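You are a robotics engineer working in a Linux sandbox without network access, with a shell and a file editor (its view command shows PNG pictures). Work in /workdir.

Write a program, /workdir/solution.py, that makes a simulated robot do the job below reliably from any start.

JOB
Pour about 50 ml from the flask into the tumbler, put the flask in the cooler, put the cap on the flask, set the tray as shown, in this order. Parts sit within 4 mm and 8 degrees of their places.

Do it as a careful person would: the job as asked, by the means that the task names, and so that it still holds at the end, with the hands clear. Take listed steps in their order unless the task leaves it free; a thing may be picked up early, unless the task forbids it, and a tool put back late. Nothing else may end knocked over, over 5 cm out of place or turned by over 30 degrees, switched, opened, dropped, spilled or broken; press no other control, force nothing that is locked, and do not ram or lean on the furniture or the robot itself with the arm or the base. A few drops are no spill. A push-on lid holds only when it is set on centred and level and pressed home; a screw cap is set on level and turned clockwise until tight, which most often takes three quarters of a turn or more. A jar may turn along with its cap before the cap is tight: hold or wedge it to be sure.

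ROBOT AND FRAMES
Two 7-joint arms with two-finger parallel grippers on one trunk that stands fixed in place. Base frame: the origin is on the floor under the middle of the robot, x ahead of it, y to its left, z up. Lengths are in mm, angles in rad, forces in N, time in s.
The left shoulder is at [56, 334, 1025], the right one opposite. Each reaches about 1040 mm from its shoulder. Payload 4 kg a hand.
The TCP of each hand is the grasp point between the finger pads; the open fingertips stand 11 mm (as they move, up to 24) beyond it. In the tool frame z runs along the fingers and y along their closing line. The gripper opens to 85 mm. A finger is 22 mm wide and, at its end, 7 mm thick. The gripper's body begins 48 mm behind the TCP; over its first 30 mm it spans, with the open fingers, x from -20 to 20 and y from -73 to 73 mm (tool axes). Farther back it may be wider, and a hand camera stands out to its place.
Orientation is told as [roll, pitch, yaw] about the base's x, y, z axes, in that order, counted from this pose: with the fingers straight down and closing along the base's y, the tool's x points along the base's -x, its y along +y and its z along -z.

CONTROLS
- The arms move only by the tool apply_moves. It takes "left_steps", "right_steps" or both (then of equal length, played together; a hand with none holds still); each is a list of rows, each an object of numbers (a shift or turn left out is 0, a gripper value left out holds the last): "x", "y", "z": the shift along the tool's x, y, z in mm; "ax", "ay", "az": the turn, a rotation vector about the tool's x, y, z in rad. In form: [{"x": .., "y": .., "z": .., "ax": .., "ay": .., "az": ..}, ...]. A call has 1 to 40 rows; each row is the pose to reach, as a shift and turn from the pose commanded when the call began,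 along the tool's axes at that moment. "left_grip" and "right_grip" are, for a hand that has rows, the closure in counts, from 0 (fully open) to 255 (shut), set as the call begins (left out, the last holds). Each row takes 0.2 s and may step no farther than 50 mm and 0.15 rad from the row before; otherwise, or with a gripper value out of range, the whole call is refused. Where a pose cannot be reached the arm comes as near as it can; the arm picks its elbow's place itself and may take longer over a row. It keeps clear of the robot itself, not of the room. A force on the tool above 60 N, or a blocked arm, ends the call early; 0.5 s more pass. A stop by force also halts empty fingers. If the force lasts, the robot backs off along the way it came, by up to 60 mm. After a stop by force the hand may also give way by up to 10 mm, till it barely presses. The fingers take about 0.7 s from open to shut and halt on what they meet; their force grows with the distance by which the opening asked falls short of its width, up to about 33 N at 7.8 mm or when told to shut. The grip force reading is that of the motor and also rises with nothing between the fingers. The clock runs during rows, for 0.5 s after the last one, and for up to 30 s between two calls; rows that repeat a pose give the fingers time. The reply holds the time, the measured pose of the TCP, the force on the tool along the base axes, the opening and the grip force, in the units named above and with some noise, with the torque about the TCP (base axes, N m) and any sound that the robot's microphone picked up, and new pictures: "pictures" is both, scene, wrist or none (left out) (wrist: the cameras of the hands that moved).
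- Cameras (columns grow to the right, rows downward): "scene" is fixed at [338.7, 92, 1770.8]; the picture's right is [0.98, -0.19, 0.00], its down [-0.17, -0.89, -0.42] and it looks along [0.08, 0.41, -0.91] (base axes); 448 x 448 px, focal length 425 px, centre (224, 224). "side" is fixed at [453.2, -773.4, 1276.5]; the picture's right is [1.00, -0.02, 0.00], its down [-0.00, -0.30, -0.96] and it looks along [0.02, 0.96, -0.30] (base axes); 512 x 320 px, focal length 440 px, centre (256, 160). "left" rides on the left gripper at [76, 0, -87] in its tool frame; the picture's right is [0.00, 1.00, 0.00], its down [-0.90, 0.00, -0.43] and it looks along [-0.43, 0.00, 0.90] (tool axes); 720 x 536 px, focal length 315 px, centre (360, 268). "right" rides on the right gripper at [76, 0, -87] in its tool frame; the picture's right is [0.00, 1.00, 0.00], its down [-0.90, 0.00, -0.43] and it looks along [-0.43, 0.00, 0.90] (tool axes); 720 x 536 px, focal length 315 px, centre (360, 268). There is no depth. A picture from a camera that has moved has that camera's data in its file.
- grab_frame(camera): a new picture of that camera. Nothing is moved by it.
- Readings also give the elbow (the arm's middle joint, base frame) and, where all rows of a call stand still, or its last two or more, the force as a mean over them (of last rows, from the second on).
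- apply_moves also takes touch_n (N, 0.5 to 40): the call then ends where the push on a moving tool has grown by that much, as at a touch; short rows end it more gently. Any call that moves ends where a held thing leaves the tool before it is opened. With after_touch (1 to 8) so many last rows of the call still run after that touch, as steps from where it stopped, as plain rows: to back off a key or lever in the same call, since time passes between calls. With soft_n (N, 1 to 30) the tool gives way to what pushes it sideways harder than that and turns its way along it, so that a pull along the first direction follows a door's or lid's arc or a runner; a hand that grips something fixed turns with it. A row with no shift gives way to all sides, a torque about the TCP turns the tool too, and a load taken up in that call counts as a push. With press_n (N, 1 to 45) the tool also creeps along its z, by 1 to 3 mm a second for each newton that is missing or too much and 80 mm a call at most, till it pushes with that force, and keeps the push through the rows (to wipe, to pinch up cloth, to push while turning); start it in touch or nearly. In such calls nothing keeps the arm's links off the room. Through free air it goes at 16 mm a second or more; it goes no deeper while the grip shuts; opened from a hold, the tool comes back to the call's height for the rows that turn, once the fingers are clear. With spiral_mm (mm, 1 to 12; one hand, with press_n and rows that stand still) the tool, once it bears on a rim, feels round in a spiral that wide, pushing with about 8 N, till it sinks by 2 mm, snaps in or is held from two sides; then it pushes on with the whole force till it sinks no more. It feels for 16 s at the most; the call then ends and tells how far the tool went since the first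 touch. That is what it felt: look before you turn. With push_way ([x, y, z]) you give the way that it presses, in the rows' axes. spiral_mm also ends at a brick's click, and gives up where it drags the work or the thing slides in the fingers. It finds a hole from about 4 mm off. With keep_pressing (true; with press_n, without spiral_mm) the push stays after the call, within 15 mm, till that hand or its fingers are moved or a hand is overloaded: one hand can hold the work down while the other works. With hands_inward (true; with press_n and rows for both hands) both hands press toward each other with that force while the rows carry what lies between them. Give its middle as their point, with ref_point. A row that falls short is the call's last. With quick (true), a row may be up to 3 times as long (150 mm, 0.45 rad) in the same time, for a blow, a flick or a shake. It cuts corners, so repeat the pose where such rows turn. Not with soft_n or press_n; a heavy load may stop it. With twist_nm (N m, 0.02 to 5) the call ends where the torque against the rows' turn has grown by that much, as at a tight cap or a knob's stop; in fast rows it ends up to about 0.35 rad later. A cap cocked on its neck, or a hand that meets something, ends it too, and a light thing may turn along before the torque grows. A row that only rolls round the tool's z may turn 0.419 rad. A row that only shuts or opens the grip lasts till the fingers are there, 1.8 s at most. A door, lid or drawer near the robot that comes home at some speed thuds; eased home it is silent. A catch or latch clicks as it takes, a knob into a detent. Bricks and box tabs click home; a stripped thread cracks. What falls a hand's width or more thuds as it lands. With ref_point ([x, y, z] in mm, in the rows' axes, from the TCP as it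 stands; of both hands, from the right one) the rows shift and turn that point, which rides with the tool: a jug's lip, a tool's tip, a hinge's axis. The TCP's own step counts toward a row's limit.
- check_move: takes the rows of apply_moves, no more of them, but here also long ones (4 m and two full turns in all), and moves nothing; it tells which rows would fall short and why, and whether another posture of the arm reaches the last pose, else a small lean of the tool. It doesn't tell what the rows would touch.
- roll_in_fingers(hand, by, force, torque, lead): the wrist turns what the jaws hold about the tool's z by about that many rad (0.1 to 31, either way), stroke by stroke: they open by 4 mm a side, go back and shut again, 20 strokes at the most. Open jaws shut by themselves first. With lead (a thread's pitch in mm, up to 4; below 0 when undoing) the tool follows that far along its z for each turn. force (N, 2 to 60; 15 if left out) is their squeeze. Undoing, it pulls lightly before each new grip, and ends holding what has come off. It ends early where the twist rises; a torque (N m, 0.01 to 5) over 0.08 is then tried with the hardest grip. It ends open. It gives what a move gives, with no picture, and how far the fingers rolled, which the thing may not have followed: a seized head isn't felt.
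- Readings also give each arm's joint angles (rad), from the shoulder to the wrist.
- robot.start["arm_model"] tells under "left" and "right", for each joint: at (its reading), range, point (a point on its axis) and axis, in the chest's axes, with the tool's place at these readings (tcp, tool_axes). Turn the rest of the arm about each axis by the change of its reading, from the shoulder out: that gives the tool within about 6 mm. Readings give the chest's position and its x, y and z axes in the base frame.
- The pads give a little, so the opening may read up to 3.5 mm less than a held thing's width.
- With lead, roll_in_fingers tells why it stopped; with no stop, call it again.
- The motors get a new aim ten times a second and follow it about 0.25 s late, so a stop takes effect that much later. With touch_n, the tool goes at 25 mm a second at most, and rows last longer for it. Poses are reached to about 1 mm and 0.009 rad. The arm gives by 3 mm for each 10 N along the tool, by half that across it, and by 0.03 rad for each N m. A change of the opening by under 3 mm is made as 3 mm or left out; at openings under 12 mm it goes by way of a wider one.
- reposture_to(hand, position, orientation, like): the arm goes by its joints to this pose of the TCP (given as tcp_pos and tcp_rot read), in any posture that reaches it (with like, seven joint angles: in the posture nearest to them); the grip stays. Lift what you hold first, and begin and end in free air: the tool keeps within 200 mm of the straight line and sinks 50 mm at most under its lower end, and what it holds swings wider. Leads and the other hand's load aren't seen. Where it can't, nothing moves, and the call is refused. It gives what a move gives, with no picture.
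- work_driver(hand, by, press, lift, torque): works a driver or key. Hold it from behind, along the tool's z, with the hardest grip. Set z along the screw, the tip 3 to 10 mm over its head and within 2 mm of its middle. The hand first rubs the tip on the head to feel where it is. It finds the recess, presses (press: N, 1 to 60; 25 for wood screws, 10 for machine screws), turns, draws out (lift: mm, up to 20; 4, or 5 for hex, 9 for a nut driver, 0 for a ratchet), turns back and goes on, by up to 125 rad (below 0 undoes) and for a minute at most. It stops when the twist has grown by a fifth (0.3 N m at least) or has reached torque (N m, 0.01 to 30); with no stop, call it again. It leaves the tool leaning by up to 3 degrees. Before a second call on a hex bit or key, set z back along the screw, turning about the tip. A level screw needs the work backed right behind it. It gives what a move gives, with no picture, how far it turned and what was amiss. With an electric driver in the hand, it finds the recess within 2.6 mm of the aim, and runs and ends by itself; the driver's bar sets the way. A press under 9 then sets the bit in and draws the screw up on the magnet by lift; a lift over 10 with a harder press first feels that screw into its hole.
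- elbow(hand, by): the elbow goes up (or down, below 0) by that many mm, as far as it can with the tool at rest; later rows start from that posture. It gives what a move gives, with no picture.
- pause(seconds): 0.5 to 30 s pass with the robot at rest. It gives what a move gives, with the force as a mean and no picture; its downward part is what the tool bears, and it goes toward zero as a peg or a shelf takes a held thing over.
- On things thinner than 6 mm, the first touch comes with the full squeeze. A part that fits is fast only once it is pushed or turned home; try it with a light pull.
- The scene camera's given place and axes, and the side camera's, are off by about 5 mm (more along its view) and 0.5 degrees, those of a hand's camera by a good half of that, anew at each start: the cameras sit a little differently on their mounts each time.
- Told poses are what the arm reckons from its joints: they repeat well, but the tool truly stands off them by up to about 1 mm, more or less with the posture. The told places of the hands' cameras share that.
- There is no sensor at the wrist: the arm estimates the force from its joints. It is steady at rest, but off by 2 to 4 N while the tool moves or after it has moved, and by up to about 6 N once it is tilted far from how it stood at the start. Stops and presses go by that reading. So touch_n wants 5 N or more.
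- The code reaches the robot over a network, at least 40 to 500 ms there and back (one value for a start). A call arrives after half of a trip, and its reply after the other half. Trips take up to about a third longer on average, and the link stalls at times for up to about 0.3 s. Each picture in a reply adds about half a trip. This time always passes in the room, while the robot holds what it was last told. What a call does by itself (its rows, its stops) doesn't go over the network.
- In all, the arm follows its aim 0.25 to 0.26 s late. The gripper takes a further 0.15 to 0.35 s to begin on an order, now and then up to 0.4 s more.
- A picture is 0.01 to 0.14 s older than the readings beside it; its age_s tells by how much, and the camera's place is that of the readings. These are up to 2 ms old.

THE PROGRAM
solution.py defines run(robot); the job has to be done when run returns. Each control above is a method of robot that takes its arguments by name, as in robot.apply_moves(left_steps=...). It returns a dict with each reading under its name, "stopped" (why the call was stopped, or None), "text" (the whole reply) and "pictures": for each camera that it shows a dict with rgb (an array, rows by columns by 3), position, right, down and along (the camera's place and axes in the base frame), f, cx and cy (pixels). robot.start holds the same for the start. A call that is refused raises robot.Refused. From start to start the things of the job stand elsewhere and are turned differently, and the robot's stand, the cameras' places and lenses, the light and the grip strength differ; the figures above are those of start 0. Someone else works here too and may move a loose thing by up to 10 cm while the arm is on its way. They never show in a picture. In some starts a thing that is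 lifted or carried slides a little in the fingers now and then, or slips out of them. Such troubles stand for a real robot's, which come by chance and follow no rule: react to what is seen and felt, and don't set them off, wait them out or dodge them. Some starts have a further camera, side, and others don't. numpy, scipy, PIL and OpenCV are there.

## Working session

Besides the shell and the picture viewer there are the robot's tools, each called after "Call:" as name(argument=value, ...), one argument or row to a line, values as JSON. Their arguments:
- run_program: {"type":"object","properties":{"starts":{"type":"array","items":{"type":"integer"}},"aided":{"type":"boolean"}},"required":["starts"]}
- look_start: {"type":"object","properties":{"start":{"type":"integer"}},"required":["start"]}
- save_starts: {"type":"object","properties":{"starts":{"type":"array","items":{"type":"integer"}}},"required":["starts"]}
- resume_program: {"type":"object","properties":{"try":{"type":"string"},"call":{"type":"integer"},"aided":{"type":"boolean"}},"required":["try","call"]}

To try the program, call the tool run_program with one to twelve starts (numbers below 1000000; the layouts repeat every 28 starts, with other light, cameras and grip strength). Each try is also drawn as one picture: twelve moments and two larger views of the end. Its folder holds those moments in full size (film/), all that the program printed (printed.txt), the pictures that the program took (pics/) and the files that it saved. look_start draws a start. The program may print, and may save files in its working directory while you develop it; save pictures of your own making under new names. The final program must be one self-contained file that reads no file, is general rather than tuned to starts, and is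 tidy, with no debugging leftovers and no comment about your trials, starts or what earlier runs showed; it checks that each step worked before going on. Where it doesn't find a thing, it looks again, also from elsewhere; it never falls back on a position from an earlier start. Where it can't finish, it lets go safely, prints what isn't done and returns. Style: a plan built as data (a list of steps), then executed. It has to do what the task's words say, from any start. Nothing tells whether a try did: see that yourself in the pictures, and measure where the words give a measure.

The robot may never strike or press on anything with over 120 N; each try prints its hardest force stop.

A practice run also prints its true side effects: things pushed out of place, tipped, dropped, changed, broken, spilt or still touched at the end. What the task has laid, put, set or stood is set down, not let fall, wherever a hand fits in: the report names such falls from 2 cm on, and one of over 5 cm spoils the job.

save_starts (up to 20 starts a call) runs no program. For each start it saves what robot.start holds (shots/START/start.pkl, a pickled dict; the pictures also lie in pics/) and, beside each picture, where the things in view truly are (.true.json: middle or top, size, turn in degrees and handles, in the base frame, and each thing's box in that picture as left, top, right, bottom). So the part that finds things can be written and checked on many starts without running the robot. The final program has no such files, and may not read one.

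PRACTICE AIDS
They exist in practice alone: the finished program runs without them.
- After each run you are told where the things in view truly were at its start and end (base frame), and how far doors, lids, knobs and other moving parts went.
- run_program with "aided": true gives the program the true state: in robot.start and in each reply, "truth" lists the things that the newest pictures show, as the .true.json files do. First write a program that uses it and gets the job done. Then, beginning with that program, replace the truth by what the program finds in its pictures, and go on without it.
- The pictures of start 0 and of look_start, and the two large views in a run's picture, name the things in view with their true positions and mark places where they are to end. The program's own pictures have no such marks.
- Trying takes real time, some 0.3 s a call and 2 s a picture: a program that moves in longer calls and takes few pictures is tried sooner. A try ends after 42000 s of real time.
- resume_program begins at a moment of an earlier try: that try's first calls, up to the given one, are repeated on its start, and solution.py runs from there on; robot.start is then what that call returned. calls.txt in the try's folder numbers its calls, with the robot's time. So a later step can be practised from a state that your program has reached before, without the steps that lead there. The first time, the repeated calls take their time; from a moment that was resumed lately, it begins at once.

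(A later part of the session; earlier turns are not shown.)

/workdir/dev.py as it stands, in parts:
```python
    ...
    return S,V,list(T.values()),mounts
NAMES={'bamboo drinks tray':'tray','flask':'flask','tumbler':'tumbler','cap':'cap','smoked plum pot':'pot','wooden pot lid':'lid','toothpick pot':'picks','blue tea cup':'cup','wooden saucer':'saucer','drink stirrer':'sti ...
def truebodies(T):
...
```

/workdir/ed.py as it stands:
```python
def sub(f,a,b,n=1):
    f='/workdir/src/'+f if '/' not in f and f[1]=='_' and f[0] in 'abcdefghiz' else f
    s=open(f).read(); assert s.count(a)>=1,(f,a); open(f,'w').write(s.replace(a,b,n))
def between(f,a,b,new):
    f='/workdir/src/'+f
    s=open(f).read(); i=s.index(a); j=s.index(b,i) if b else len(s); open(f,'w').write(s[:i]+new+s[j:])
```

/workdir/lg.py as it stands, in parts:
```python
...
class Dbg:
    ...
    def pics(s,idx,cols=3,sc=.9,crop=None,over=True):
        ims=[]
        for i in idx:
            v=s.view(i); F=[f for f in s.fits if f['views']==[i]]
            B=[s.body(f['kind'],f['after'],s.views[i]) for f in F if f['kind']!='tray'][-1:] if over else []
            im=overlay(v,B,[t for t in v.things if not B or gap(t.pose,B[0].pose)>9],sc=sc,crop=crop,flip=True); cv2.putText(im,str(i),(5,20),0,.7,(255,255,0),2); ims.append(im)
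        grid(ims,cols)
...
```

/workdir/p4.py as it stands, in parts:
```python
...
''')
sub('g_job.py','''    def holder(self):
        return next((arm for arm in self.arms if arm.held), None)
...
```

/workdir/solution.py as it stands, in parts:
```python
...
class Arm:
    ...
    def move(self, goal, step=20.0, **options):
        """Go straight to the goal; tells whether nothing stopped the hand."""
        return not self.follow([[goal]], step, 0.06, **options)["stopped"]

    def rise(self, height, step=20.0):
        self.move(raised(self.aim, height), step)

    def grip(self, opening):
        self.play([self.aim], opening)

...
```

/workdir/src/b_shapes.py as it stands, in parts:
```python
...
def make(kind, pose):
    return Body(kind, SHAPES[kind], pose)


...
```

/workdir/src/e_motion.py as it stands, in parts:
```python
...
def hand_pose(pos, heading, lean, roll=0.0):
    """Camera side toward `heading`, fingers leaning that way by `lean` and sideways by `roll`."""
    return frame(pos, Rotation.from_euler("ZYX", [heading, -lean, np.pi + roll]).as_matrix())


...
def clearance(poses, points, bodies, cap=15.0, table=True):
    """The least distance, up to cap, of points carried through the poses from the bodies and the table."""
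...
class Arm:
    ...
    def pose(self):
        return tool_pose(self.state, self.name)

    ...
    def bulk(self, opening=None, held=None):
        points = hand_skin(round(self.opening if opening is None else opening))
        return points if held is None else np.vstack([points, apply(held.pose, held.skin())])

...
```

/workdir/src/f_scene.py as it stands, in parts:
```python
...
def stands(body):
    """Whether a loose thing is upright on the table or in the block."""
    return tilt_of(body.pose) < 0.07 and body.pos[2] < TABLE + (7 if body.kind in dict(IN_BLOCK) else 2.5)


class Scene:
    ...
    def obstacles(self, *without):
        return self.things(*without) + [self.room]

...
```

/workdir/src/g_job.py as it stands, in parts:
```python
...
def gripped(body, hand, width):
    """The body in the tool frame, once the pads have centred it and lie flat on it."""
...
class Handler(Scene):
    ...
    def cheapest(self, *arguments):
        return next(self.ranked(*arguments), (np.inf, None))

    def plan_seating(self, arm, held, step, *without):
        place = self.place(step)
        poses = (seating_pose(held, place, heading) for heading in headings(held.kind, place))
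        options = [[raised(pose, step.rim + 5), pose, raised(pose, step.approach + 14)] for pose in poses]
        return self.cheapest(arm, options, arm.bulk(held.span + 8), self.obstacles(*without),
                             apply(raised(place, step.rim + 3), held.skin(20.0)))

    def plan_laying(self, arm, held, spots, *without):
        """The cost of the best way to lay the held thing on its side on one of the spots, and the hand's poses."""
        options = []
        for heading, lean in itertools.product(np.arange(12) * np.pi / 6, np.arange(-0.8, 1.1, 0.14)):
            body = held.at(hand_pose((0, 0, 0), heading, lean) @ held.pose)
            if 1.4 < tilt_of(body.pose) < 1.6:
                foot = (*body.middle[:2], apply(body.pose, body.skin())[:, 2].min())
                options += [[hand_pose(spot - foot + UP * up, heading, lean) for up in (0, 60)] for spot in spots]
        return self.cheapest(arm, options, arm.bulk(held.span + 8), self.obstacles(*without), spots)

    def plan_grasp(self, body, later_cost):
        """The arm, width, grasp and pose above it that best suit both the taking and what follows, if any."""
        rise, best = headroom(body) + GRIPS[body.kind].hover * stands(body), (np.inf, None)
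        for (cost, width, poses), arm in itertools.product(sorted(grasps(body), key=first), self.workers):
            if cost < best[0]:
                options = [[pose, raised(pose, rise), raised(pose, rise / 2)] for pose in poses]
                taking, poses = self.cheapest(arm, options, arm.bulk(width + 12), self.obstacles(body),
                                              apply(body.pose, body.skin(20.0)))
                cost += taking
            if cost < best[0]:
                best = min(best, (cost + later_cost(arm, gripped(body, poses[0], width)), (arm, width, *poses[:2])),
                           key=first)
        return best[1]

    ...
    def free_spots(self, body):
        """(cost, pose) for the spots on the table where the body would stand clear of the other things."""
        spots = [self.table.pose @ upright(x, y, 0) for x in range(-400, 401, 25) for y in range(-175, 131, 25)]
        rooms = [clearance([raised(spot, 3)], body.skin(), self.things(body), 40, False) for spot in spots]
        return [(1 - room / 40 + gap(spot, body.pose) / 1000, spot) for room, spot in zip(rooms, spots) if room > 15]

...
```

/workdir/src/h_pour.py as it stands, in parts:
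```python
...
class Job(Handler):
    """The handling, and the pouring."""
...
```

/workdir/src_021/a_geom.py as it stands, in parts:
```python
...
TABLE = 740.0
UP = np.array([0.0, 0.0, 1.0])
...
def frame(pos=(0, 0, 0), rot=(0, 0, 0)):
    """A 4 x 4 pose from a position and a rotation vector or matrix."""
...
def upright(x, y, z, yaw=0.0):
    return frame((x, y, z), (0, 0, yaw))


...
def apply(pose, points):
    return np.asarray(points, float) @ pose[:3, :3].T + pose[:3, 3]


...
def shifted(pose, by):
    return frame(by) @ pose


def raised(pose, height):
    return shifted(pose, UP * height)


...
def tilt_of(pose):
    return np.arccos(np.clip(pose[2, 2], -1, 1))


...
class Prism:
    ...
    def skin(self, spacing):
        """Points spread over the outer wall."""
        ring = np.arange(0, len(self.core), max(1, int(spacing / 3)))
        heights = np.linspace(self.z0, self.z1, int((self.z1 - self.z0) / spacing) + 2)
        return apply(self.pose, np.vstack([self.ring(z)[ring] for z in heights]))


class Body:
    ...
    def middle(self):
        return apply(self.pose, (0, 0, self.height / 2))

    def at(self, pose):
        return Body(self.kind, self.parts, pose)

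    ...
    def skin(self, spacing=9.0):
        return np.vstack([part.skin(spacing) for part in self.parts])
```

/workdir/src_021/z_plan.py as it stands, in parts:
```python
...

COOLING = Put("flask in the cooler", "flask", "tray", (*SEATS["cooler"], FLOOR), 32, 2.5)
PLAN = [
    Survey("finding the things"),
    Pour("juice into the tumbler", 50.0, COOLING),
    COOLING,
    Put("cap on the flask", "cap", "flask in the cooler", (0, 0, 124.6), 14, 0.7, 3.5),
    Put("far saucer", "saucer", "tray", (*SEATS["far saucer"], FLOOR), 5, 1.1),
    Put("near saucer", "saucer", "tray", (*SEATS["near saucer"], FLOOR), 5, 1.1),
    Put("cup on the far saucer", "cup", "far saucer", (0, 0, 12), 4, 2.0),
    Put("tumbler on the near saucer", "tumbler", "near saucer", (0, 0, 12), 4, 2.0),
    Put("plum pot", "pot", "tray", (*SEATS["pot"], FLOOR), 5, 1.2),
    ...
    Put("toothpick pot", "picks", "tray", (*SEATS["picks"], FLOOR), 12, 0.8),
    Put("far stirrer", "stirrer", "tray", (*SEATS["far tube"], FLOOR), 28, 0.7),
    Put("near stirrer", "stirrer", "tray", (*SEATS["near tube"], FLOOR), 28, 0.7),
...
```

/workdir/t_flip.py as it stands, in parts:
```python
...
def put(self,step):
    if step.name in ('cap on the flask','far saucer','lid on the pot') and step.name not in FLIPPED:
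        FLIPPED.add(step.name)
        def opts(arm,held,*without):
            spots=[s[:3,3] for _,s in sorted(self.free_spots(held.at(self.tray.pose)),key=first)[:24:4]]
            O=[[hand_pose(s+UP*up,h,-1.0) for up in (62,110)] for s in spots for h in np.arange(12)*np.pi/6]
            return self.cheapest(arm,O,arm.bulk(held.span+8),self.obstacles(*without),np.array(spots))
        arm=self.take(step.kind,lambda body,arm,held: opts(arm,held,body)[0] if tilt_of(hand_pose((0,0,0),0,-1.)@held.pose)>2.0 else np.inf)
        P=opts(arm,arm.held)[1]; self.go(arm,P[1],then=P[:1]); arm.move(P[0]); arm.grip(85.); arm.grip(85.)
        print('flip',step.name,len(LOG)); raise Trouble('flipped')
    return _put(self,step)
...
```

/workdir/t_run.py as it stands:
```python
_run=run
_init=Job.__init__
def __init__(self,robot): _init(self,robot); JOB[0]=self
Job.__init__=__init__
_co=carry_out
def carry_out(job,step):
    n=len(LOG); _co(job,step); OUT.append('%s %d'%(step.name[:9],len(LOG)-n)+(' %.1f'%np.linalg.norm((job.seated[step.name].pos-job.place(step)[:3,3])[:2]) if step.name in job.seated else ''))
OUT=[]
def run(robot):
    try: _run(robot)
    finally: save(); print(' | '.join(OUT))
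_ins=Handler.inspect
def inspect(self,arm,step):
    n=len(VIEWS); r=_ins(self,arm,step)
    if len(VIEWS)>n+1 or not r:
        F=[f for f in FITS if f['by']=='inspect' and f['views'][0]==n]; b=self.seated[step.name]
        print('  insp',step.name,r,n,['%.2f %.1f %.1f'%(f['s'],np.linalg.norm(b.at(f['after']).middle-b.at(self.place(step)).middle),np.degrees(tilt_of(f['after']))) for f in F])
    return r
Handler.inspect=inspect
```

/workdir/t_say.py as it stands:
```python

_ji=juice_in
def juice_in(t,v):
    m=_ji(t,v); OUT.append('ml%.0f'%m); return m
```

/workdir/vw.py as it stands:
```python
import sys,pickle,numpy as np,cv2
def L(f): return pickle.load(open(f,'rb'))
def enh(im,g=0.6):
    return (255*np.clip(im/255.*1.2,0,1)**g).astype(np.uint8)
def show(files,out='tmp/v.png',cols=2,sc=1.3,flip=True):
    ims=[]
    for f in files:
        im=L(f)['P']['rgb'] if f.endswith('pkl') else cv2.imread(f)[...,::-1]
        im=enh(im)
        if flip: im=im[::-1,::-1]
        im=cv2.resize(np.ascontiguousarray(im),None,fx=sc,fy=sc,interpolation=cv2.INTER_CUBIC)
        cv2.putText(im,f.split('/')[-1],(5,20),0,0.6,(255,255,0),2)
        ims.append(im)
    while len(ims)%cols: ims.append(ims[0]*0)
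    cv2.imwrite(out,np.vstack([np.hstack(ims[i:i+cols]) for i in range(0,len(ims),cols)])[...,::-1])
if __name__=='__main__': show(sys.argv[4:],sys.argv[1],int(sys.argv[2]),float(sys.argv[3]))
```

```bash
cd /workdir && python - <<'E'
from lg import *
D=Dbg('026_start8')
I=[k for k,v in enumerate(D.views) if v['n'] in (463,623,502,545)]
print(I,[D.views[k]['n'] for k in I])
for k in I[:1]+I[-1:]:
    print([(a,p[:3,3].round().astype(int).tolist()) for a,p in D.views[k]['things']])
print([(t['name'],t['centre']) for t in D.log[623]['truth'] or ()])
D.pics(I,cols=2,sc=.8)
E
ls runs/026_start8/film | head -20
```

```text
[113, 122, 132, 149] [463, 502, 545, 623]
[('tray', [480, -485, 740]), ('leaflet', [578, -565, 740]), ('block', [704, -258, 740]), ('handle', [718, -246, 746]), ('stirrer', [672, -255, 745]), ('stirrer', [706, -290, 745]), ('picks', [253, -538, 739]), ('lid', [579, -293, 770]), ('flask', [471, -549, 748]), ('cap', [471, -549, 873]), ('saucer', [578, -445, 748]), ('saucer', [521, -387, 748]), ('cup', [579, -445, 760]), ('tumbler', [520, -387, 760]), ('pot', [381, -526, 748])]
[('tray', [480, -485, 740]), ('leaflet', [578, -565, 740]), ('block', [704, -257, 740]), ('handle', [718, -246, 746]), ('stirrer', [672, -255, 745]), ('stirrer', [705, -289, 745]), ('picks', [253, -537, 739]), ('lid', [624, -328, 768]), ('flask', [471, -549, 748]), ('cap', [471, -549, 873]), ('saucer', [578, -445, 748]), ('saucer', [521, -387, 748]), ('cup', [579, -445, 760]), ('tumbler', [520, -387, 760]), ('pot', [381, -526, 748])]
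00_0s.png
01_37s.png
02_107s.png
03_163s.png
04_252s.png
05_398s.png
06_554s.png
07_857s.png
08_1002s.png
09_1174s.png
10_1447s.png
11_1660s.pngTraceback (most recent call last):
  File "<stdin>", line 7, in <module>
KeyError: 'centre'
```

View /workdir/tmp/v.png

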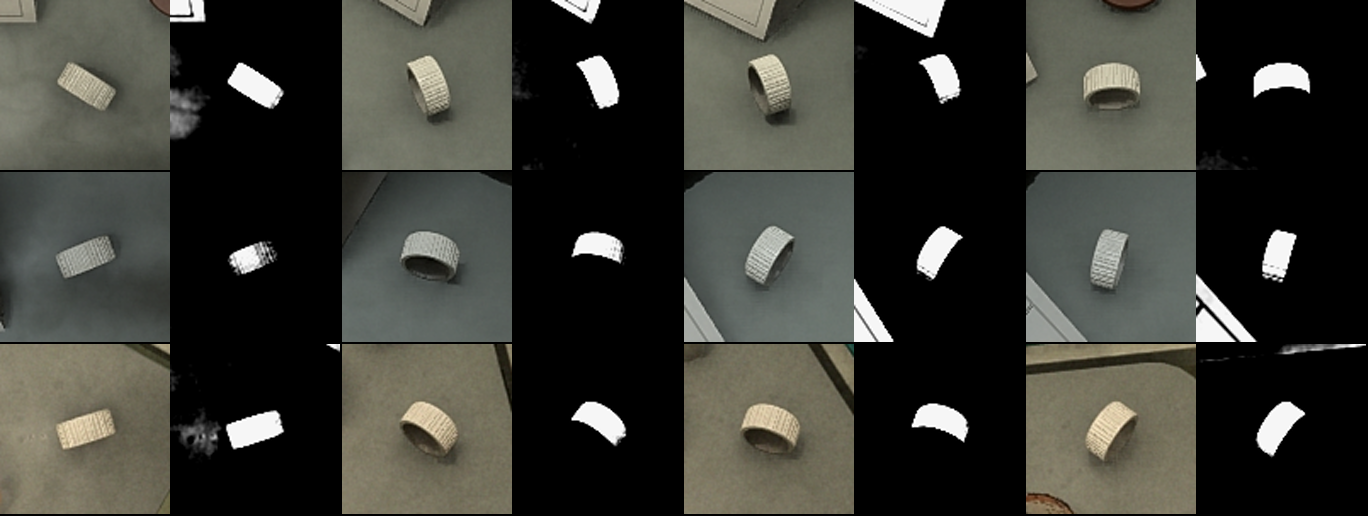

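View /workdir/runs/026_start8/film.png

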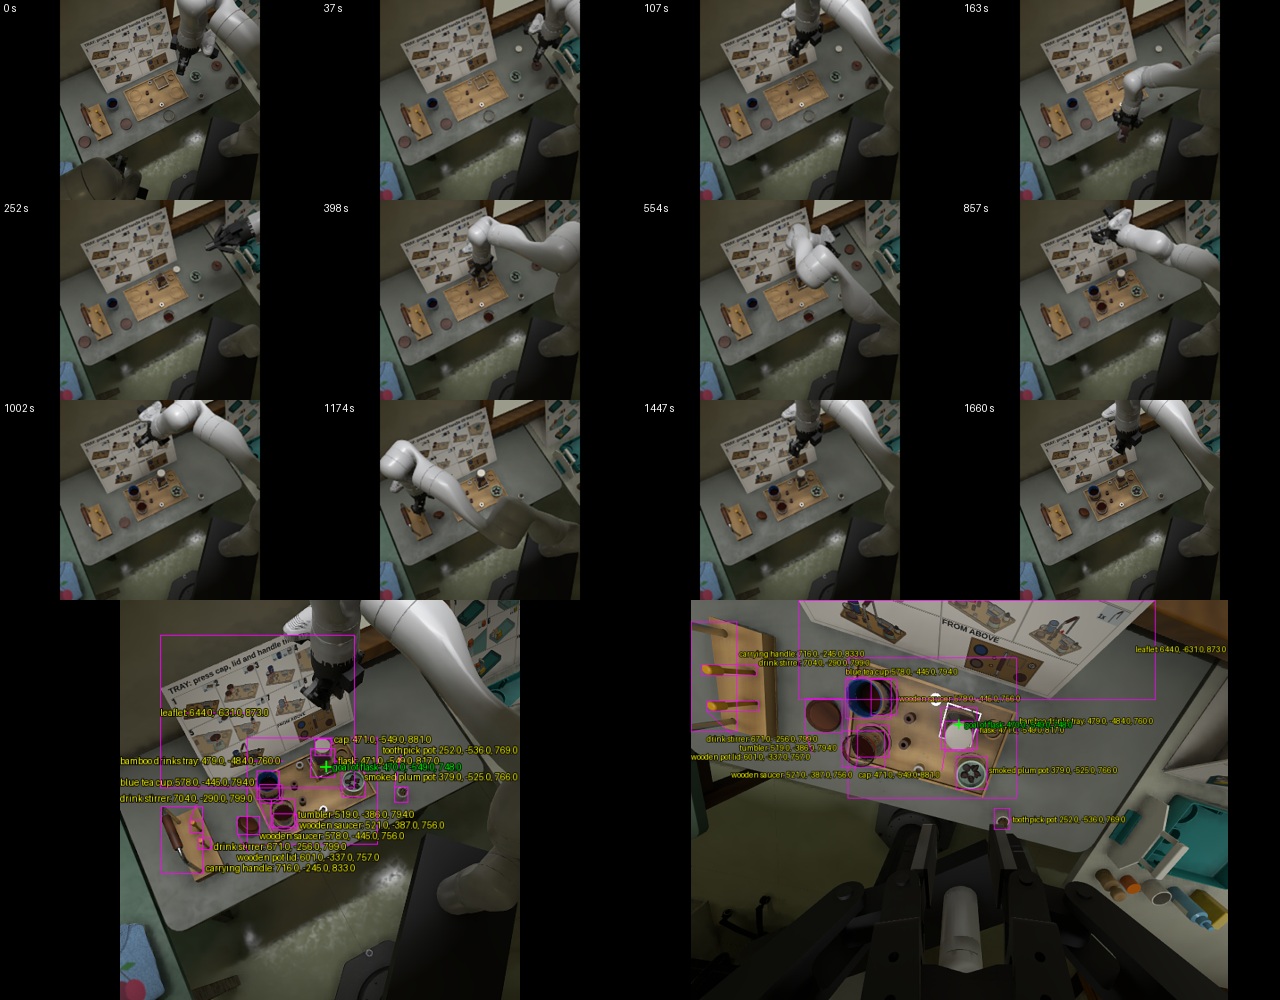

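```bash
cd /workdir && cp -r src src_026 && python - <<'E'
from ed import *
between('g_job.py','    def plan_laying(','    def plan_grasp(','''    def plan_laying(self, arm, held, spots, *without):
        """The cost of the best way to lay the held thing down on one of the spots, and the hand's poses.

        It goes on its side; a flat one goes nearer to upright if it can, from where it settles on its foot.
        """
        for least, most in [(0.0, 1.0)] * (held.height < 40) + [(1.4, 1.6)]:
            options = []
            for heading, lean in itertools.product(np.arange(12) * np.pi / 6, np.arange(-0.8, 1.1, 0.14)):
                body = held.at(hand_pose((0, 0, 0), heading, lean) @ held.pose)
                if least <= tilt_of(body.pose) < most:
                    foot = (*body.middle[:2], apply(body.pose, body.skin())[:, 2].min())
                    options += [[hand_pose(spot - foot + UP * up, heading, lean) for up in (0, 60)] for spot in spots]
            cost, poses = self.cheapest(arm, options, arm.bulk(held.span + 8), self.obstacles(*without), spots)
            if poses:
                return cost + least, poses
        return np.inf, None

''')
sub('g_job.py','''                options = [[pose, raised(pose, rise), raised(pose, rise / 2)] for pose in poses]
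                taking, poses = self.cheapest(arm, options, arm.bulk(width + 12), self.obstacles(body),
                                              apply(body.pose, body.skin(20.0)))
''','''                points = arm.bulk(width + 12)
                options = [[pose, raised(pose, rise), raised(pose, rise / 2)] for pose in poses]
                options = [way for way in options if stands(body) or clearance(way, points, [body], table=False) > 1]
                taking, poses = self.cheapest(arm, options, points, self.obstacles(body),
                                              apply(body.pose, body.skin(20.0)))
''')
E
diff src_026/g_job.py src/g_job.py; cat ed.py; cat src/b_shapes.py
```

```text
152,159c152,166
<         """The cost of the best way to lay the held thing on its side on one of the spots, and the hand's poses."""
<         options = []
<         for heading, lean in itertools.product(np.arange(12) * np.pi / 6, np.arange(-0.8, 1.1, 0.14)):
<             body = held.at(hand_pose((0, 0, 0), heading, lean) @ held.pose)
<             if 1.4 < tilt_of(body.pose) < 1.6:
<                 foot = (*body.middle[:2], apply(body.pose, body.skin())[:, 2].min())
<                 options += [[hand_pose(spot - foot + UP * up, heading, lean) for up in (0, 60)] for spot in spots]
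<         return self.cheapest(arm, options, arm.bulk(held.span + 8), self.obstacles(*without), spots)
---
>         """The cost of the best way to lay the held thing down on one of the spots, and the hand's poses.
> 
>         It goes on its side; a flat one goes nearer to upright if it can, from where it settles on its foot.
>         """
>         for least, most in [(0.0, 1.0)] * (held.height < 40) + [(1.4, 1.6)]:
>             options = []
>             for heading, lean in itertools.product(np.arange(12) * np.pi / 6, np.arange(-0.8, 1.1, 0.14)):
>                 body = held.at(hand_pose((0, 0, 0), heading, lean) @ held.pose)
>                 if least <= tilt_of(body.pose) < most:
>                     foot = (*body.middle[:2], apply(body.pose, body.skin())[:, 2].min())
>                     options += [[hand_pose(spot - foot + UP * up, heading, lean) for up in (0, 60)] for spot in spots]
>             cost, poses = self.cheapest(arm, options, arm.bulk(held.span + 8), self.obstacles(*without), spots)
>             if poses:
>                 return cost + least, poses
>         return np.inf, None
165a173
>                 points = arm.bulk(width + 12)
167c175,176
<                 taking, poses = self.cheapest(arm, options, arm.bulk(width + 12), self.obstacles(body),
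---
>                 options = [way for way in options if stands(body) or clearance(way, points, [body], table=False) > 1]
>                 taking, poses = self.cheapest(arm, options, points, self.obstacles(body),
def sub(f,a,b,n=1):
    f='/workdir/src/'+f if '/' not in f and f[1]=='_' and f[0] in 'abcdefghiz' else f
    s=open(f).read(); assert s.count(a)>=1,(f,a); open(f,'w').write(s.replace(a,b,n))
def between(f,a,b,new):
    f='/workdir/src/'+f
    s=open(f).read(); i=s.index(a); j=s.index(b,i) if b else len(s); open(f,'w').write(s[:i]+new+s[j:])


# ---------------------------------------------------------------- the things and the hand

FLOOR = 8.0
SEATS = {"near saucer": (-98.0, -41.0), "far saucer": (-98.0, 41.0), "pot": (100.0, -40.0),
         "picks": (115.0, 48.0), "cooler": (52.0, 40.0), "near tube": (-37.0, -24.0),
         "far tube": (-37.0, 24.0), "handle": (0.0, 0.0)}
LEG = 68.0


def tray_parts():
    parts = [Prism(0, FLOOR, half=(145, 90), edges=""),
             Prism(FLOOR, 17, half=(145, 90), wall=5, edges="tIF"),
             Prism(FLOOR, 40, half=(31, 31), wall=3, at=SEATS["cooler"], edges="t"),
             Prism(FLOOR, 20, 17.7, wall=3.4, at=SEATS["picks"], edges="TIFB")]
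    parts += [Prism(FLOOR, 13, 34.4, wall=4.5, at=SEATS[seat], edges="TIFB")
              for seat in ("near saucer", "far saucer", "pot")]
    parts += [Prism(FLOOR, 36, 8.85, wall=4.95, at=SEATS[seat], edges="tisb") for seat in ("near tube", "far tube")]
    parts += [Prism(FLOOR, 26, 9.95, wall=4.5, at=(0, y), edges="ti") for y in (-LEG, LEG)]
    return parts


def rod(a, b, r=0.0, **shape):
    """A prism from a to b, which differ in y and z only."""
    a, b = np.array(a, float), np.array(b, float)
    return Prism(0, np.linalg.norm(b - a), r, at=a[:2], lift=a[2],
                 rot=(np.arctan2(a[1] - b[1], b[2] - a[2]), 0, 0), **shape)


def handle_parts():
    parts = [rod((0, -42, 165), (0, 42, 165), 10.3)]
    for side in (1, -1):
        bend = [(0, side * (44 + 24 * np.cos(a)), 141 + 24 * np.sin(a)) for a in np.linspace(0, np.pi / 2, 5)]
        parts.append(Prism(0, 141, 4.7, at=(0, side * LEG), edges="sb"))
        parts += [rod(a, b, 4.7, edges="s") for a, b in zip(bend, bend[1:])]
    return parts


SHAPES = {
    "tray": tray_parts(),
    "neighbours": [Prism(0, 50, half=(150, 300), at=(-650, 0)), Prism(0, 140, half=(150, 300), at=(640, 0)),
                   Prism(0, 280, half=(150, 120), at=(640, 180)), Prism(0, 900, half=(800, 50), at=(0, 305))],
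    "unexplored": [Prism(0, 185, half=(700, 400)), Prism(0, 280, half=(700, 150), at=(0, 340))]
    + [Prism(0, 280, half=(150, 150), at=(x, 200)) for x in (-610, 610)],
    "table": [Prism(-20, 0, 30, half=(430, 195), edges="t")],
    "leaflet": [rod((0, 0.5, 0.5), (0, 134, 264.5), half=(210, 0.5)),
                Prism(0, 240, half=(208, 32), at=(0, 160), edges=""),
                Prism(0, 120, half=(208, 32), at=(0, 96), edges="")],
    "flask": [Prism(0, 90, 9, half=(16, 16), edges="", clear=True), Prism(90, 116, 27, 14, edges="", clear=True),
              Prism(116, 138, 14, edges="", clear=True), Prism(115, 116, 13.9, edges="d", clear=True, seen=(0, 0.25)),
              Prism(87, 88, 9, half=(16, 16), edges="t", clear=True, seen=(0, 0.25))],
    "juice": [Prism(-1, 0, 7.5, half=(16, 16), edges="d", clear=True)],
    "saucer": [Prism(0, 12, 28.7, edges="bs"), Prism(12, 15.6, 28.7, wall=3.3, edges="tI")],
    "cup": [Prism(0, 57.1, 22.7, 27, edges=""), Prism(57.1, 67.7, 27, wall=2.1, edges="tib")],
    "tumbler": [Prism(0, 57, 22.6, 26.2, edges="", clear=True),
                Prism(57.3, 65.6, 26.5, wall=0.3, edges="tb", clear=True),
                Prism(65.6, 68.3, 26.7, wall=1.7, edges="ti", clear=True)],
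    "pot": [Prism(0, 36, 28.5, wall=3.1, edges="tisb")],
    "lid": [Prism(0, 6.5, 25, edges=""), Prism(6.5, 11.4, 28.6), Prism(11.4, 19, 5.8, edges="s"),
            Prism(19, 30, 8.6, edges="ts")],
    "picks": [Prism(1.2, 39.4, 13.5, wall=2.5, edges="tisb"), Prism(0, 36, 11.5, edges=""), Prism(36, 58, 8, edges="")],
    "cap": [Prism(0, 16.5, 18.4, wall=2.7, edges="tbsf"), Prism(14, 16.5, 18.4, edges="")],
    "stirrer": [Prism(0, 88, 3.25, edges="sb"), Prism(88, 106.4, 6.1)],
    "handle": handle_parts(),
    "bar": [Prism(-42, 42, 10.3)],
    "block": [Prism(0, 32, half=(38, 85))],
}
FLASK_RIMS = [Prism(0, 90.5, 12.5, half=(12.5, 12.5)), Prism(0, 118.5, 14), Prism(0, 138.3, 14)]


def make(kind, pose):
    return Body(kind, SHAPES[kind], pose)


def filled_flask(pose, level):
    """The glass hardly shows: the flask is known by its neck from above, and else by the top of its juice."""
    juice = Prism(level - 1, level, 7.5, half=(16, 16), edges="d", clear=True, seen=(0.25, 4))
    return Body("flask", SHAPES["flask"] + [juice], pose)


def fingertip(opening):
    """How far the fingertips stand beyond the TCP."""
    return 11 + 57 * (np.sqrt(1 - (opening / 114 - 0.1045) ** 2) - 0.767)


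@functools.cache
def hand_parts(opening):
    """The gripper as its own camera sees it, in the tool frame."""
    tip, y = fingertip(opening), opening / 2
    parts = [Prism(-100, -47, half=(9, 22), edges=""), Prism(-100, -68, half=(15, 42), edges="")]
    for side in (1, -1):
        parts += [Prism(tip - 37.5, tip, half=(11, 3.5), at=(0, side * (y + 3.5))),
                  Prism(tip - 38, tip - 6, half=(9, 3.5), at=(0, side * (y + 10.5)), edges=""),
                  Prism(tip - 51, tip - 36, half=(14, 14), at=(0, side * (y + 16)), edges=""),
                  rod((0, side * (y + 24), tip - 44), (0, side * (54 + y * 0.27), -70 - y * 0.45),
                      half=(14, 7), edges=""),
                  rod((0, side * (y + 7), tip - 40), (0, side * 13, -84), half=(19.5, 7), edges="")]
    return parts


@functools.cache
def hand_skin(opening):
    """Points on the gripper, its camera and the wrist, in the tool frame."""
    gripper = [part.skin(7.0) for part in hand_parts(opening)]
    rear = [Prism(-119, -82, half=(14, 19), at=(-41, 0)), Prism(-113, -81, half=(17, 13), at=(84, 0)),
            Prism(-125, -105, half=(17, 6), at=(52, 0)), Prism(-166, -138, half=(22, 46), at=(58, 0)),
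            Prism(-230, -100, 39), Prism(-355, -230, 50)]
    return np.vstack(gripper + [part.skin(14.0) for part in rear])
```

```bash
cd /workdir && cat dev.py; ls shots | tr '\n' ' '; cat > pg.py <<'E'
from lg import *
import time
D=Dbg('026_start8'); e=D.views[149]
class R: start=L('shots/8/start.pkl'); Refused=Exception
job=Job(R); T=[D.body(k,p,e) for k,p in e['things']]
job.tray,job.leaflet=T[0],T[1]; job.table=make('table',job.tray.pose@upright(0,50,0)); job.room=make('neighbours',job.table.pose)
job.workers=[job.arms[1]]
base=[b for b in T[2:] if b.kind in('block','handle','stirrer','picks')]
names={s.name:s for s in PLAN}
for n,b in zip(['flask in the cooler','cap on the flask','far saucer','near saucer','cup on the far saucer','tumbler on the near saucer','plum pot'],T[-7:]): job.seated[n]=b
full=dict(job.seated)
for name,tilts in (('lid on the pot',(20,137,180)),('near saucer',(15,180)),('cap on the flask',(25,90,180)),('toothpick pot',(90,)),('far stirrer',(88,)),('handle',(90,))):
  step=names[name]; order=[s.name for s in PLAN]
  job.seated={n:b for n,b in full.items() if order.index(n)<order.index(name)}
  for t in tilts:
    for yaw in (0,1.5,3.1,4.6):
      b=make(step.kind,upright(330,-680,0,yaw)@frame(rot=(0,np.radians(t),0))); low=apply(b.pose,b.skin())[:,2].min(); b.pose=shifted(b.pose,np.r_[(np.array([330,-680])-b.middle[:2]),TABLE-low+.3])
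      job.loose=[x for x in base if x.kind!=step.kind]+[b]
      t0=time.time(); p=job.plan_grasp(b,lambda arm,held: job.plan_seating(arm,held,step,b)[0]); o='direct'
      if not p and t>57:
        spots=np.array([spot[:3,3] for _,spot in sorted(job.free_spots(b),key=first)[:24:4]])
        p=job.plan_grasp(b,lambda arm,held: job.plan_laying(arm,held,spots,b)[0]); o='lay'
        if p:
            held=gripped(b,p[2],p[1]); o+=' to %d'%np.degrees(tilt_of(job.plan_laying(p[0],held,spots,b)[1][0]@held.pose))
      print(step.kind,t,yaw,o if p else 'NONE',p and p[1],p and round(np.degrees(np.arccos(-p[2][2,2]))),'%.0fs'%(time.time()-t0),flush=True)
E
timeout 550 python pg.py
```

```text
import glob,pickle,os
exec(''.join(open(f).read() for f in sorted(glob.glob('/workdir/src/*.py'))),globals())
from vw import L,enh
def loadview(f,mounts):
    d=L(f); st=d['st']; P=d['P']
    h=min(('left','right'),key=lambda h:np.linalg.norm(np.array(st[h+'_tcp_pos'])-P['position']))
    v=View(P,mounts[h],Body('hand',hand_parts(st[h+'_grip_width']),tool_pose(st,h))); v.name=f; v.side=h; v.truth=d.get('truth')
    return v
def overlay(v,bodies,others=(),sc=2,crop=None,match=None,flip=False):
    im=cv2.resize(enh(v.rgb),None,fx=sc,fy=sc,interpolation=cv2.INTER_CUBIC); allp=[]
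    for b in bodies:
        if b.kind=='hand': px=v.project(b.lines(v.eye)[:,:3]); w=np.ones(len(px))
        else:
            t=Trace(v,b,[o for o in others if o is not b],3); px=t.pixels
            if not len(t): continue
            o,w=t.match(1.5); w=w*(np.abs(o)<1)
        allp.append(px)
        for p,k in zip(px,w):
            if np.abs(p).max()<5000: cv2.circle(im,tuple(np.round(((p+.5)*sc-.5)*16).astype(int).tolist()),14,(0,255,0) if k>.5 else (255,0,255),-1,cv2.LINE_AA,4)
    if crop:
        p=np.vstack(allp or [np.array([[360,280.]])]); c=((p.min(0)+p.max(0))/2*sc).astype(int); im=cv2.getRectSubPix(im,(crop,crop) if np.isscalar(crop) else crop,tuple(map(float,c)))
    return im[::-1,::-1].copy() if flip else im
def grid(ims,cols,out='tmp/v.png'):
    h=max(i.shape[0] for i in ims); w=max(i.shape[1] for i in ims)
    ims=[np.pad(i,((0,h-i.shape[0]+2),(0,w-i.shape[1]+2),(0,0))) for i in ims]
    while len(ims)%cols: ims.append(ims[0]*0)
    cv2.imwrite(out,np.vstack([np.hstack(ims[i:i+cols]) for i in range(0,len(ims),cols)])[...,::-1])
np.set_printoptions(precision=2,suppress=True,linewidth=160)
import copy
class Sub(Body):
    def __init__(s,body,i,code):
        p=copy.copy(body.parts[i]); p.edges=code; s.kind=body.kind; s.parts=[p]; s.pose=body.pose; s.full=body
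    def hides(s,p,e,m): return s.full.hides(p,e,m)
def dimcols(t,sub):
    """columns: dx,dy,dr(bottom),dz,dr(top) in the part's frame"""
    part=sub.parts[0]; T=sub.pose@part.pose; p=unapply(T,t.points); push=t.push@T[:3,:3]
    q=np.maximum(np.abs(p[:,:2])-part.half+.0,0)*np.sign(p[:,:2])
    if part.r==0 or (part.wall and part.wall>part.r and part.edges in 'iIfF'):
        a=np.abs(p[:,:2])-part.half; q=(a>=a.max(1,keepdims=True))*np.sign(p[:,:2])
    n=unit(q); u=(p[:,2]-part.z0)/(part.z1-part.z0); r=(push[:,:2]*n).sum(1)
    return push[:,0],push[:,1],r,push[:,2],u
def survey(run):
    d=L(f'runs/{run}/data.pkl'); mounts={h:Camera() for h in('left','right')}; V=[]; T={}
    for e in d:
        for t in e.get('truth') or []:
            p=t.get('centre',t.get('top'))
            if p is not None and not any(k[0]==t['name'] and np.linalg.norm(np.subtract(k[1],p))<5 for k in T): T[(t['name'],tuple(p))]=t
        if e['name']=='scene': S=View(e['P'],Camera()); continue
        h=e['side']; v=View(e['P'],mounts[h],Body('hand',hand_parts(e['st'][h+'_grip_width']),tool_pose(e['st'],h))); v.name=e['name']; v.side=h; V.append(v)
    return S,V,list(T.values()),mounts
NAMES={'bamboo drinks tray':'tray','flask':'flask','tumbler':'tumbler','cap':'cap','smoked plum pot':'pot','wooden pot lid':'lid','toothpick pot':'picks','blue tea cup':'cup','wooden saucer':'saucer','drink stirrer':'stirrer','carrying handle':'handle','drilled block':'block'}
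def truebodies(T):
    out=[]
    for t in T:
        k=NAMES.get(t['name'])
        if k: out.append(make(k,upright(*t['centre'][:2],745 if k in('stirrer','handle') else 740,np.radians(t['yaw']+(90 if k=='block' else 0)))))
    return out
def calibrated(r):
    S,V,T,m=survey(r); mm,tp,told=L('tmp/cal.pkl')[r]
    for h in m: m[h].mount[:]=mm[h]
    for v,t in zip(V,told): v.told=t
    B=[b for b in truebodies(T) if b.kind!='tray']+[make('tray',tp)]
    for t in T:
        if t['name']=='leaflet' and abs(unapply(tp,t['centre'])[0])<300: B.append(make('leaflet',upright(*t['centre'][:2],740,np.radians(t['yaw']))@upright(0,-96,0))); break
    return S,V,B,make('tray',tp)
RUNS=sorted(os.path.basename(os.path.dirname(f)) for f in glob.glob('/workdir/runs/*/data.pkl'))
0 1 10 11 12 13 14 15 16 17 18 19 2 20 21 22 23 24 25 26 27 3 4 5 6 7 8 9 lid 20 0 direct 17.2 20 1s
lid 20 1.5 direct 17.2 0 1s
lid 20 3.1 direct 17.2 0 1s
lid 20 4.6 direct 17.2 20 1sTraceback (most recent call last):
  File "/workdir/pg.py", line 22, in <module>
    p=job.plan_grasp(b,lambda arm,held: job.plan_laying(arm,held,spots,b)[0]); o='lay'
  File "<string>", line 1630, in plan_grasp
  File "/workdir/pg.py", line 22, in <lambda>
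    p=job.plan_grasp(b,lambda arm,held: job.plan_laying(arm,held,spots,b)[0]); o='lay'
                                        ~~~~~~~~~~~~~~~^^^^^^^^^^^^^^^^^^
  File "<string>", line 1606, in plan_laying
TypeError: can't multiply sequence by non-int of type 'numpy.bool'
```

```bash
cd /workdir && python - <<'E'
from ed import *
sub('g_job.py',"for least, most in [(0.0, 1.0)] * (held.height < 40) + [(1.4, 1.6)]:","for least, most in [(0.0, 1.0), (1.4, 1.6)] if held.height < 40 else [(1.4, 1.6)]:")
E
timeout 570 python pg.py
```

```text
lid 20 0 direct 17.2 20 1s
lid 20 1.5 direct 17.2 0 1s
lid 20 3.1 direct 17.2 0 1s
lid 20 4.6 direct 17.2 20 1s
lid 137 0 lay to 55 57.2 40 10s
lid 137 1.5 lay to 52 57.2 39 10s
lid 137 3.1 lay to 52 57.2 39 10s
lid 137 4.6 lay to 55 57.2 39 11s
lid 180 0 lay to 88 57.2 49 21s
lid 180 1.5 lay to 88 57.2 49 22s
lid 180 3.1 lay to 88 57.2 49 21s
lid 180 4.6 lay to 88 57.2 49 20s
saucer 15 0 direct 57.4 15 2s
saucer 15 1.5 direct 57.4 15 2s
saucer 15 3.1 direct 57.4 15 2s
saucer 15 4.6 direct 57.4 15 2s
saucer 180 0 lay to 90 57.4 39 19s
saucer 180 1.5 lay to 90 57.4 39 20s
saucer 180 3.1 lay to 90 57.4 39 20s
saucer 180 4.6 lay to 90 57.4 39 19s
cap 25 0 direct 36.8 25 3s
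cap 25 1.5 direct 36.8 0 6s
cap 25 3.1 direct 36.8 25 5s
cap 25 4.6 direct 36.8 25 3s
cap 90 0 direct 36.8 0 5s
cap 90 1.5 direct 36.8 29 6s
cap 90 3.1 direct 36.8 29 6s
cap 90 4.6 direct 36.8 39 5s
cap 180 0 lay to 90 36.8 39 23s
cap 180 1.5 lay to 90 36.8 39 23s
cap 180 3.1 lay to 90 36.8 39 22s
cap 180 4.6 lay to 90 36.8 39 21s
picks 90 0 direct 27.0 29 7s
picks 90 1.5 direct 27.0 39 4s
picks 90 3.1 direct 27.0 39 4s
picks 90 4.6 direct 27.0 39 7s
stirrer 88 0 direct 12.2 19 5s
stirrer 88 1.5 direct 12.2 29 2s
stirrer 88 3.1 direct 12.2 29 2s
stirrer 88 4.6 direct 12.2 29 2s
handle 90 0 direct 20.6 10 1s
handle 90 1.5 direct 20.6 10 1s
handle 90 3.1 direct 20.6 10 4s
handle 90 4.6 direct 20.6 49 3s
```

```bash
cd /workdir && python - <<'E'
s=open('t_flip.py').read()
s=s.replace("arm.move(P[0]); arm.grip(85.); arm.grip(85.)","arm.move(P[0]); arm.move(raised(P[0],-45),2.,touch_n=6); arm.grip(85.); arm.grip(85.); arm.rise(60)")
s+="\nPLAN[:]=[s for s in PLAN if s.name in ('finding the things','far saucer','plum pot','lid on the pot')]\n"
open('t_flip2.py','w').write(s)
E
cat src/*.py t_dbg.py t_run.py t_say.py t_flip2.py > solution.py
```

```text
(no output)
```

Call:
run_program(
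  starts=[10,0,14],
  aided=true,
)

```text
start 10: the program ran to its end; ended at 699 s after 369 calls; force stops 0; side effects: none; picture: runs/027_start10/film.png
truly, at the start (base frame, mm): flask middle [527.0, -320.0, 809.0], turned -179.0 degrees; tumbler middle [533.0, -241.0, 774.0], turned -3.0 degrees; cooler top [660.0, -97.0, 748.0], turned 90.0 degrees; bamboo drinks tray middle [620.0, -45.0, 760.0], turned -90.0 degrees; wooden saucer middle [477.0, 100.0, 748.0], turned -19.0 degrees; wooden saucer middle [579.0, 157.0, 748.0], turned -63.0 degrees; blue tea cup middle [789.0, 286.0, 774.0], turned 130.0 degrees; drink stirrer middle [576.0, 270.0, 799.0], turned -90.0 degrees; drink stirrer middle [624.0, 270.0, 799.0], turned -90.0 degrees; smoked plum pot middle [613.0, -265.0, 758.0], turned 71.0 degrees; toothpick pot middle [557.0, -398.0, 769.0], turned -167.0 degrees; wooden pot lid middle [782.0, -380.0, 755.0], turned 98.0 degrees; carrying handle middle [600.0, 310.0, 833.0], turned -90.0 degrees; cap middle [493.0, -453.0, 748.0], turned -117.0 degrees; handle divider middle [560.0, -545.0, 809.0], turned -90.0 degrees; scrubbing brush middle [415.0, -570.0, 779.0], turned -90.0 degrees
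truly, at the end (base frame, mm): flask middle [527.0, -320.0, 809.0], turned -179.0 degrees; tumbler middle [533.0, -241.0, 774.0], turned -3.0 degrees; cooler top [660.0, -97.0, 748.0], turned 90.0 degrees; bamboo drinks tray middle [620.0, -45.0, 760.0], turned -90.0 degrees; wooden saucer middle [655.0, -325.0, 748.0], turned -21.0 degrees; wooden saucer middle [662.0, 53.0, 756.0], turned -72.0 degrees; blue tea cup middle [789.0, 286.0, 774.0], turned 130.0 degrees; drink stirrer middle [576.0, 270.0, 799.0], turned -90.0 degrees; drink stirrer middle [624.0, 270.0, 799.0], turned -90.0 degrees; smoked plum pot middle [581.0, -144.0, 766.0], turned 146.0 degrees; toothpick pot middle [557.0, -398.0, 769.0], turned -167.0 degrees; wooden pot lid middle [581.0, -144.0, 794.0], turned -34.0 degrees; carrying handle middle [600.0, 310.0, 833.0], turned -90.0 degrees; handle divider middle [560.0, -545.0, 809.0], turned -90.0 degrees; scrubbing brush middle [415.0, -570.0, 779.0], turned -90.0 degrees; folded blue t-shirt middle [435.0, 536.0, 770.0], turned -89.0 degrees
flip far saucer 54
far saucer: flipped; trying again
  found saucer 108 [655.0, -324.0, 748.0] 180 ([655.0, -325.0, 748.0], 180)
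far saucer: the hand did not arrive (stopped in row 5 (left hand): the held thing left the tool; the commanded pose is now the measured one); trying again
  found saucer 181 [583.0, 157.0, 748.0] 0 ([583.0, 157.0, 748.0], 0)
flip lid on the pot 274
lid on the pot: flipped; trying again
  found lid 310 [478.0, 215.0, 753.0] 0 ([477.0, 215.0, 755.0], 0)
finding t 38 | far sauce 195 0.4 | plum pot 24 0.6 | lid on th 108 0.0

start 0: the program ran to its end; ended at 840 s after 480 calls; force stops 0; side effects: none; picture: runs/027_start0/film.png
truly, at the start (base frame, mm): flask middle [547.0, 230.0, 809.0], turned 73.0 degrees; tumbler middle [662.0, 232.0, 774.0], turned -140.0 degrees; cooler top [548.0, 475.0, 748.0], turned 133.0 degrees; bamboo drinks tray middle [483.0, 486.0, 760.0], turned -47.0 degrees; wooden saucer middle [249.0, 579.0, 748.0], turned 128.0 degrees; wooden saucer middle [309.0, 650.0, 748.0], turned 89.0 degrees; blue tea cup middle [444.0, 840.0, 774.0], turned 106.0 degrees; drink stirrer middle [214.0, 678.0, 799.0], turned -45.0 degrees; drink stirrer middle [248.0, 711.0, 799.0], turned -45.0 degrees; smoked plum pot middle [615.0, 304.0, 758.0], turned 141.0 degrees; toothpick pot middle [739.0, 219.0, 769.0], turned 117.0 degrees; wooden pot lid middle [814.0, 419.0, 755.0], turned -99.0 degrees; carrying handle middle [203.0, 723.0, 833.0], turned -45.0 degrees; drilled block middle [216.0, 710.0, 756.0], turned 45.0 degrees; cap middle [477.0, 299.0, 748.0], turned -175.0 degrees; folded blue t-shirt middle [-71.0, 757.0, 770.0], turned -44.0 degrees
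truly, at the end (base frame, mm): flask middle [547.0, 230.0, 809.0], turned 73.0 degrees; tumbler middle [662.0, 232.0, 774.0], turned -140.0 degrees; cooler top [548.0, 476.0, 748.0], turned 133.0 degrees; bamboo drinks tray middle [483.0, 487.0, 760.0], turned -47.0 degrees; wooden saucer middle [447.0, 587.0, 756.0], turned -132.0 degrees; wooden saucer middle [353.0, 659.0, 748.0], turned -41.0 degrees; blue tea cup middle [444.0, 840.0, 774.0], turned 106.0 degrees; drink stirrer middle [214.0, 678.0, 799.0], turned -45.0 degrees; drink stirrer middle [248.0, 711.0, 799.0], turned -45.0 degrees; smoked plum pot middle [521.0, 385.0, 766.0], turned -148.0 degrees; toothpick pot middle [739.0, 219.0, 769.0], turned 117.0 degrees; wooden pot lid middle [521.0, 384.0, 794.0], turned -19.0 degrees; carrying handle middle [203.0, 723.0, 833.0], turned -45.0 degrees; leaflet middle [628.0, 635.0, 873.0], turned -45.0 degrees; cap middle [477.0, 299.0, 748.0], turned -175.0 degrees
flip far saucer 41
far saucer: flipped; trying again
far saucer: there is no free place to look from; trying again
far saucer: there is no free place to look from; trying again
flip lid on the pot 207
lid on the pot: flipped; trying again
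  found lid 243 [259.0, 618.0, 755.0] 142 ([260.0, 618.0, 757.0], 137)
  found lid 315 [259.0, 618.0, 757.0] 136 ([260.0, 618.0, 757.0], 137)
  found lid 380 [309.0, 861.0, 768.0] 90 ([309.0, 861.0, 768.0], 90)
lid on the pot: the hand did not arrive (stopped in row 3 (left hand): the held thing left the tool; the commanded pose is now the measured one); trying again
finding t 24 | far sauce 144 0.3 | plum pot 21 0.3 | lid on th 287 0.0

start 14: the program ran to its end; ended at 516 s after 238 calls; force stops 0; side effects: none; picture: runs/027_start14/film.png
truly, at the start (base frame, mm): flask middle [485.0, -458.0, 809.0], turned -57.0 degrees; tumbler middle [500.0, -348.0, 774.0], turned 91.0 degrees; cooler top [616.0, -209.0, 748.0], turned 91.0 degrees; bamboo drinks tray middle [575.0, -158.0, 760.0], turned -89.0 degrees; wooden saucer middle [473.0, 45.0, 748.0], turned -39.0 degrees; wooden saucer middle [531.0, 273.0, 748.0], turned 69.0 degrees; blue tea cup middle [567.0, 39.0, 774.0], turned 5.0 degrees; drink stirrer middle [542.0, 145.0, 799.0], turned -87.0 degrees; drink stirrer middle [590.0, 147.0, 799.0], turned -87.0 degrees; smoked plum pot middle [751.0, -538.0, 758.0], turned 22.0 degrees; toothpick pot middle [718.0, -459.0, 769.0], turned 15.0 degrees; wooden pot lid middle [691.0, -359.0, 755.0], turned 106.0 degrees; carrying handle middle [564.0, 186.0, 833.0], turned -87.0 degrees; drilled block middle [565.0, 168.0, 756.0], turned 3.0 degrees
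truly, at the end (base frame, mm): flask middle [485.0, -458.0, 809.0], turned -57.0 degrees; tumbler middle [500.0, -348.0, 774.0], turned 91.0 degrees; cooler top [616.0, -209.0, 748.0], turned 91.0 degrees; bamboo drinks tray middle [575.0, -158.0, 760.0], turned -89.0 degrees; wooden saucer middle [543.0, -462.0, 769.0], turned 0.0 degrees; wooden saucer middle [531.0, 273.0, 748.0], turned 69.0 degrees; blue tea cup middle [567.0, 39.0, 774.0], turned 5.0 degrees; drink stirrer middle [542.0, 145.0, 799.0], turned -87.0 degrees; drink stirrer middle [590.0, 147.0, 799.0], turned -87.0 degrees; smoked plum pot middle [751.0, -538.0, 758.0], turned 22.0 degrees; toothpick pot middle [718.0, -459.0, 769.0], turned 15.0 degrees; wooden pot lid middle [691.0, -359.0, 755.0], turned 106.0 degrees; carrying handle middle [564.0, 186.0, 833.0], turned -87.0 degrees; handle divider middle [510.0, -645.0, 809.0], turned -90.0 degrees; folded blue t-shirt middle [385.0, 436.0, 770.0], turned -89.0 degrees; scrubbing brush middle [365.0, -670.0, 779.0], turned -90.0 degrees
flip far saucer 54
far saucer: flipped; trying again
  found saucer 110 [543.0, -461.0, 767.0] 88 ([543.0, -462.0, 769.0], 88)
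far saucer: no hand can get at the saucer; trying again
far saucer: no hand can get at the saucer; trying again
far saucer: no hand can get at the saucer; trying again
far saucer: no hand can get at the saucer; trying again
Stopped: no hand can get at the saucer. Not done: far saucer, plum pot, lid on the pot.
finding t 37
```

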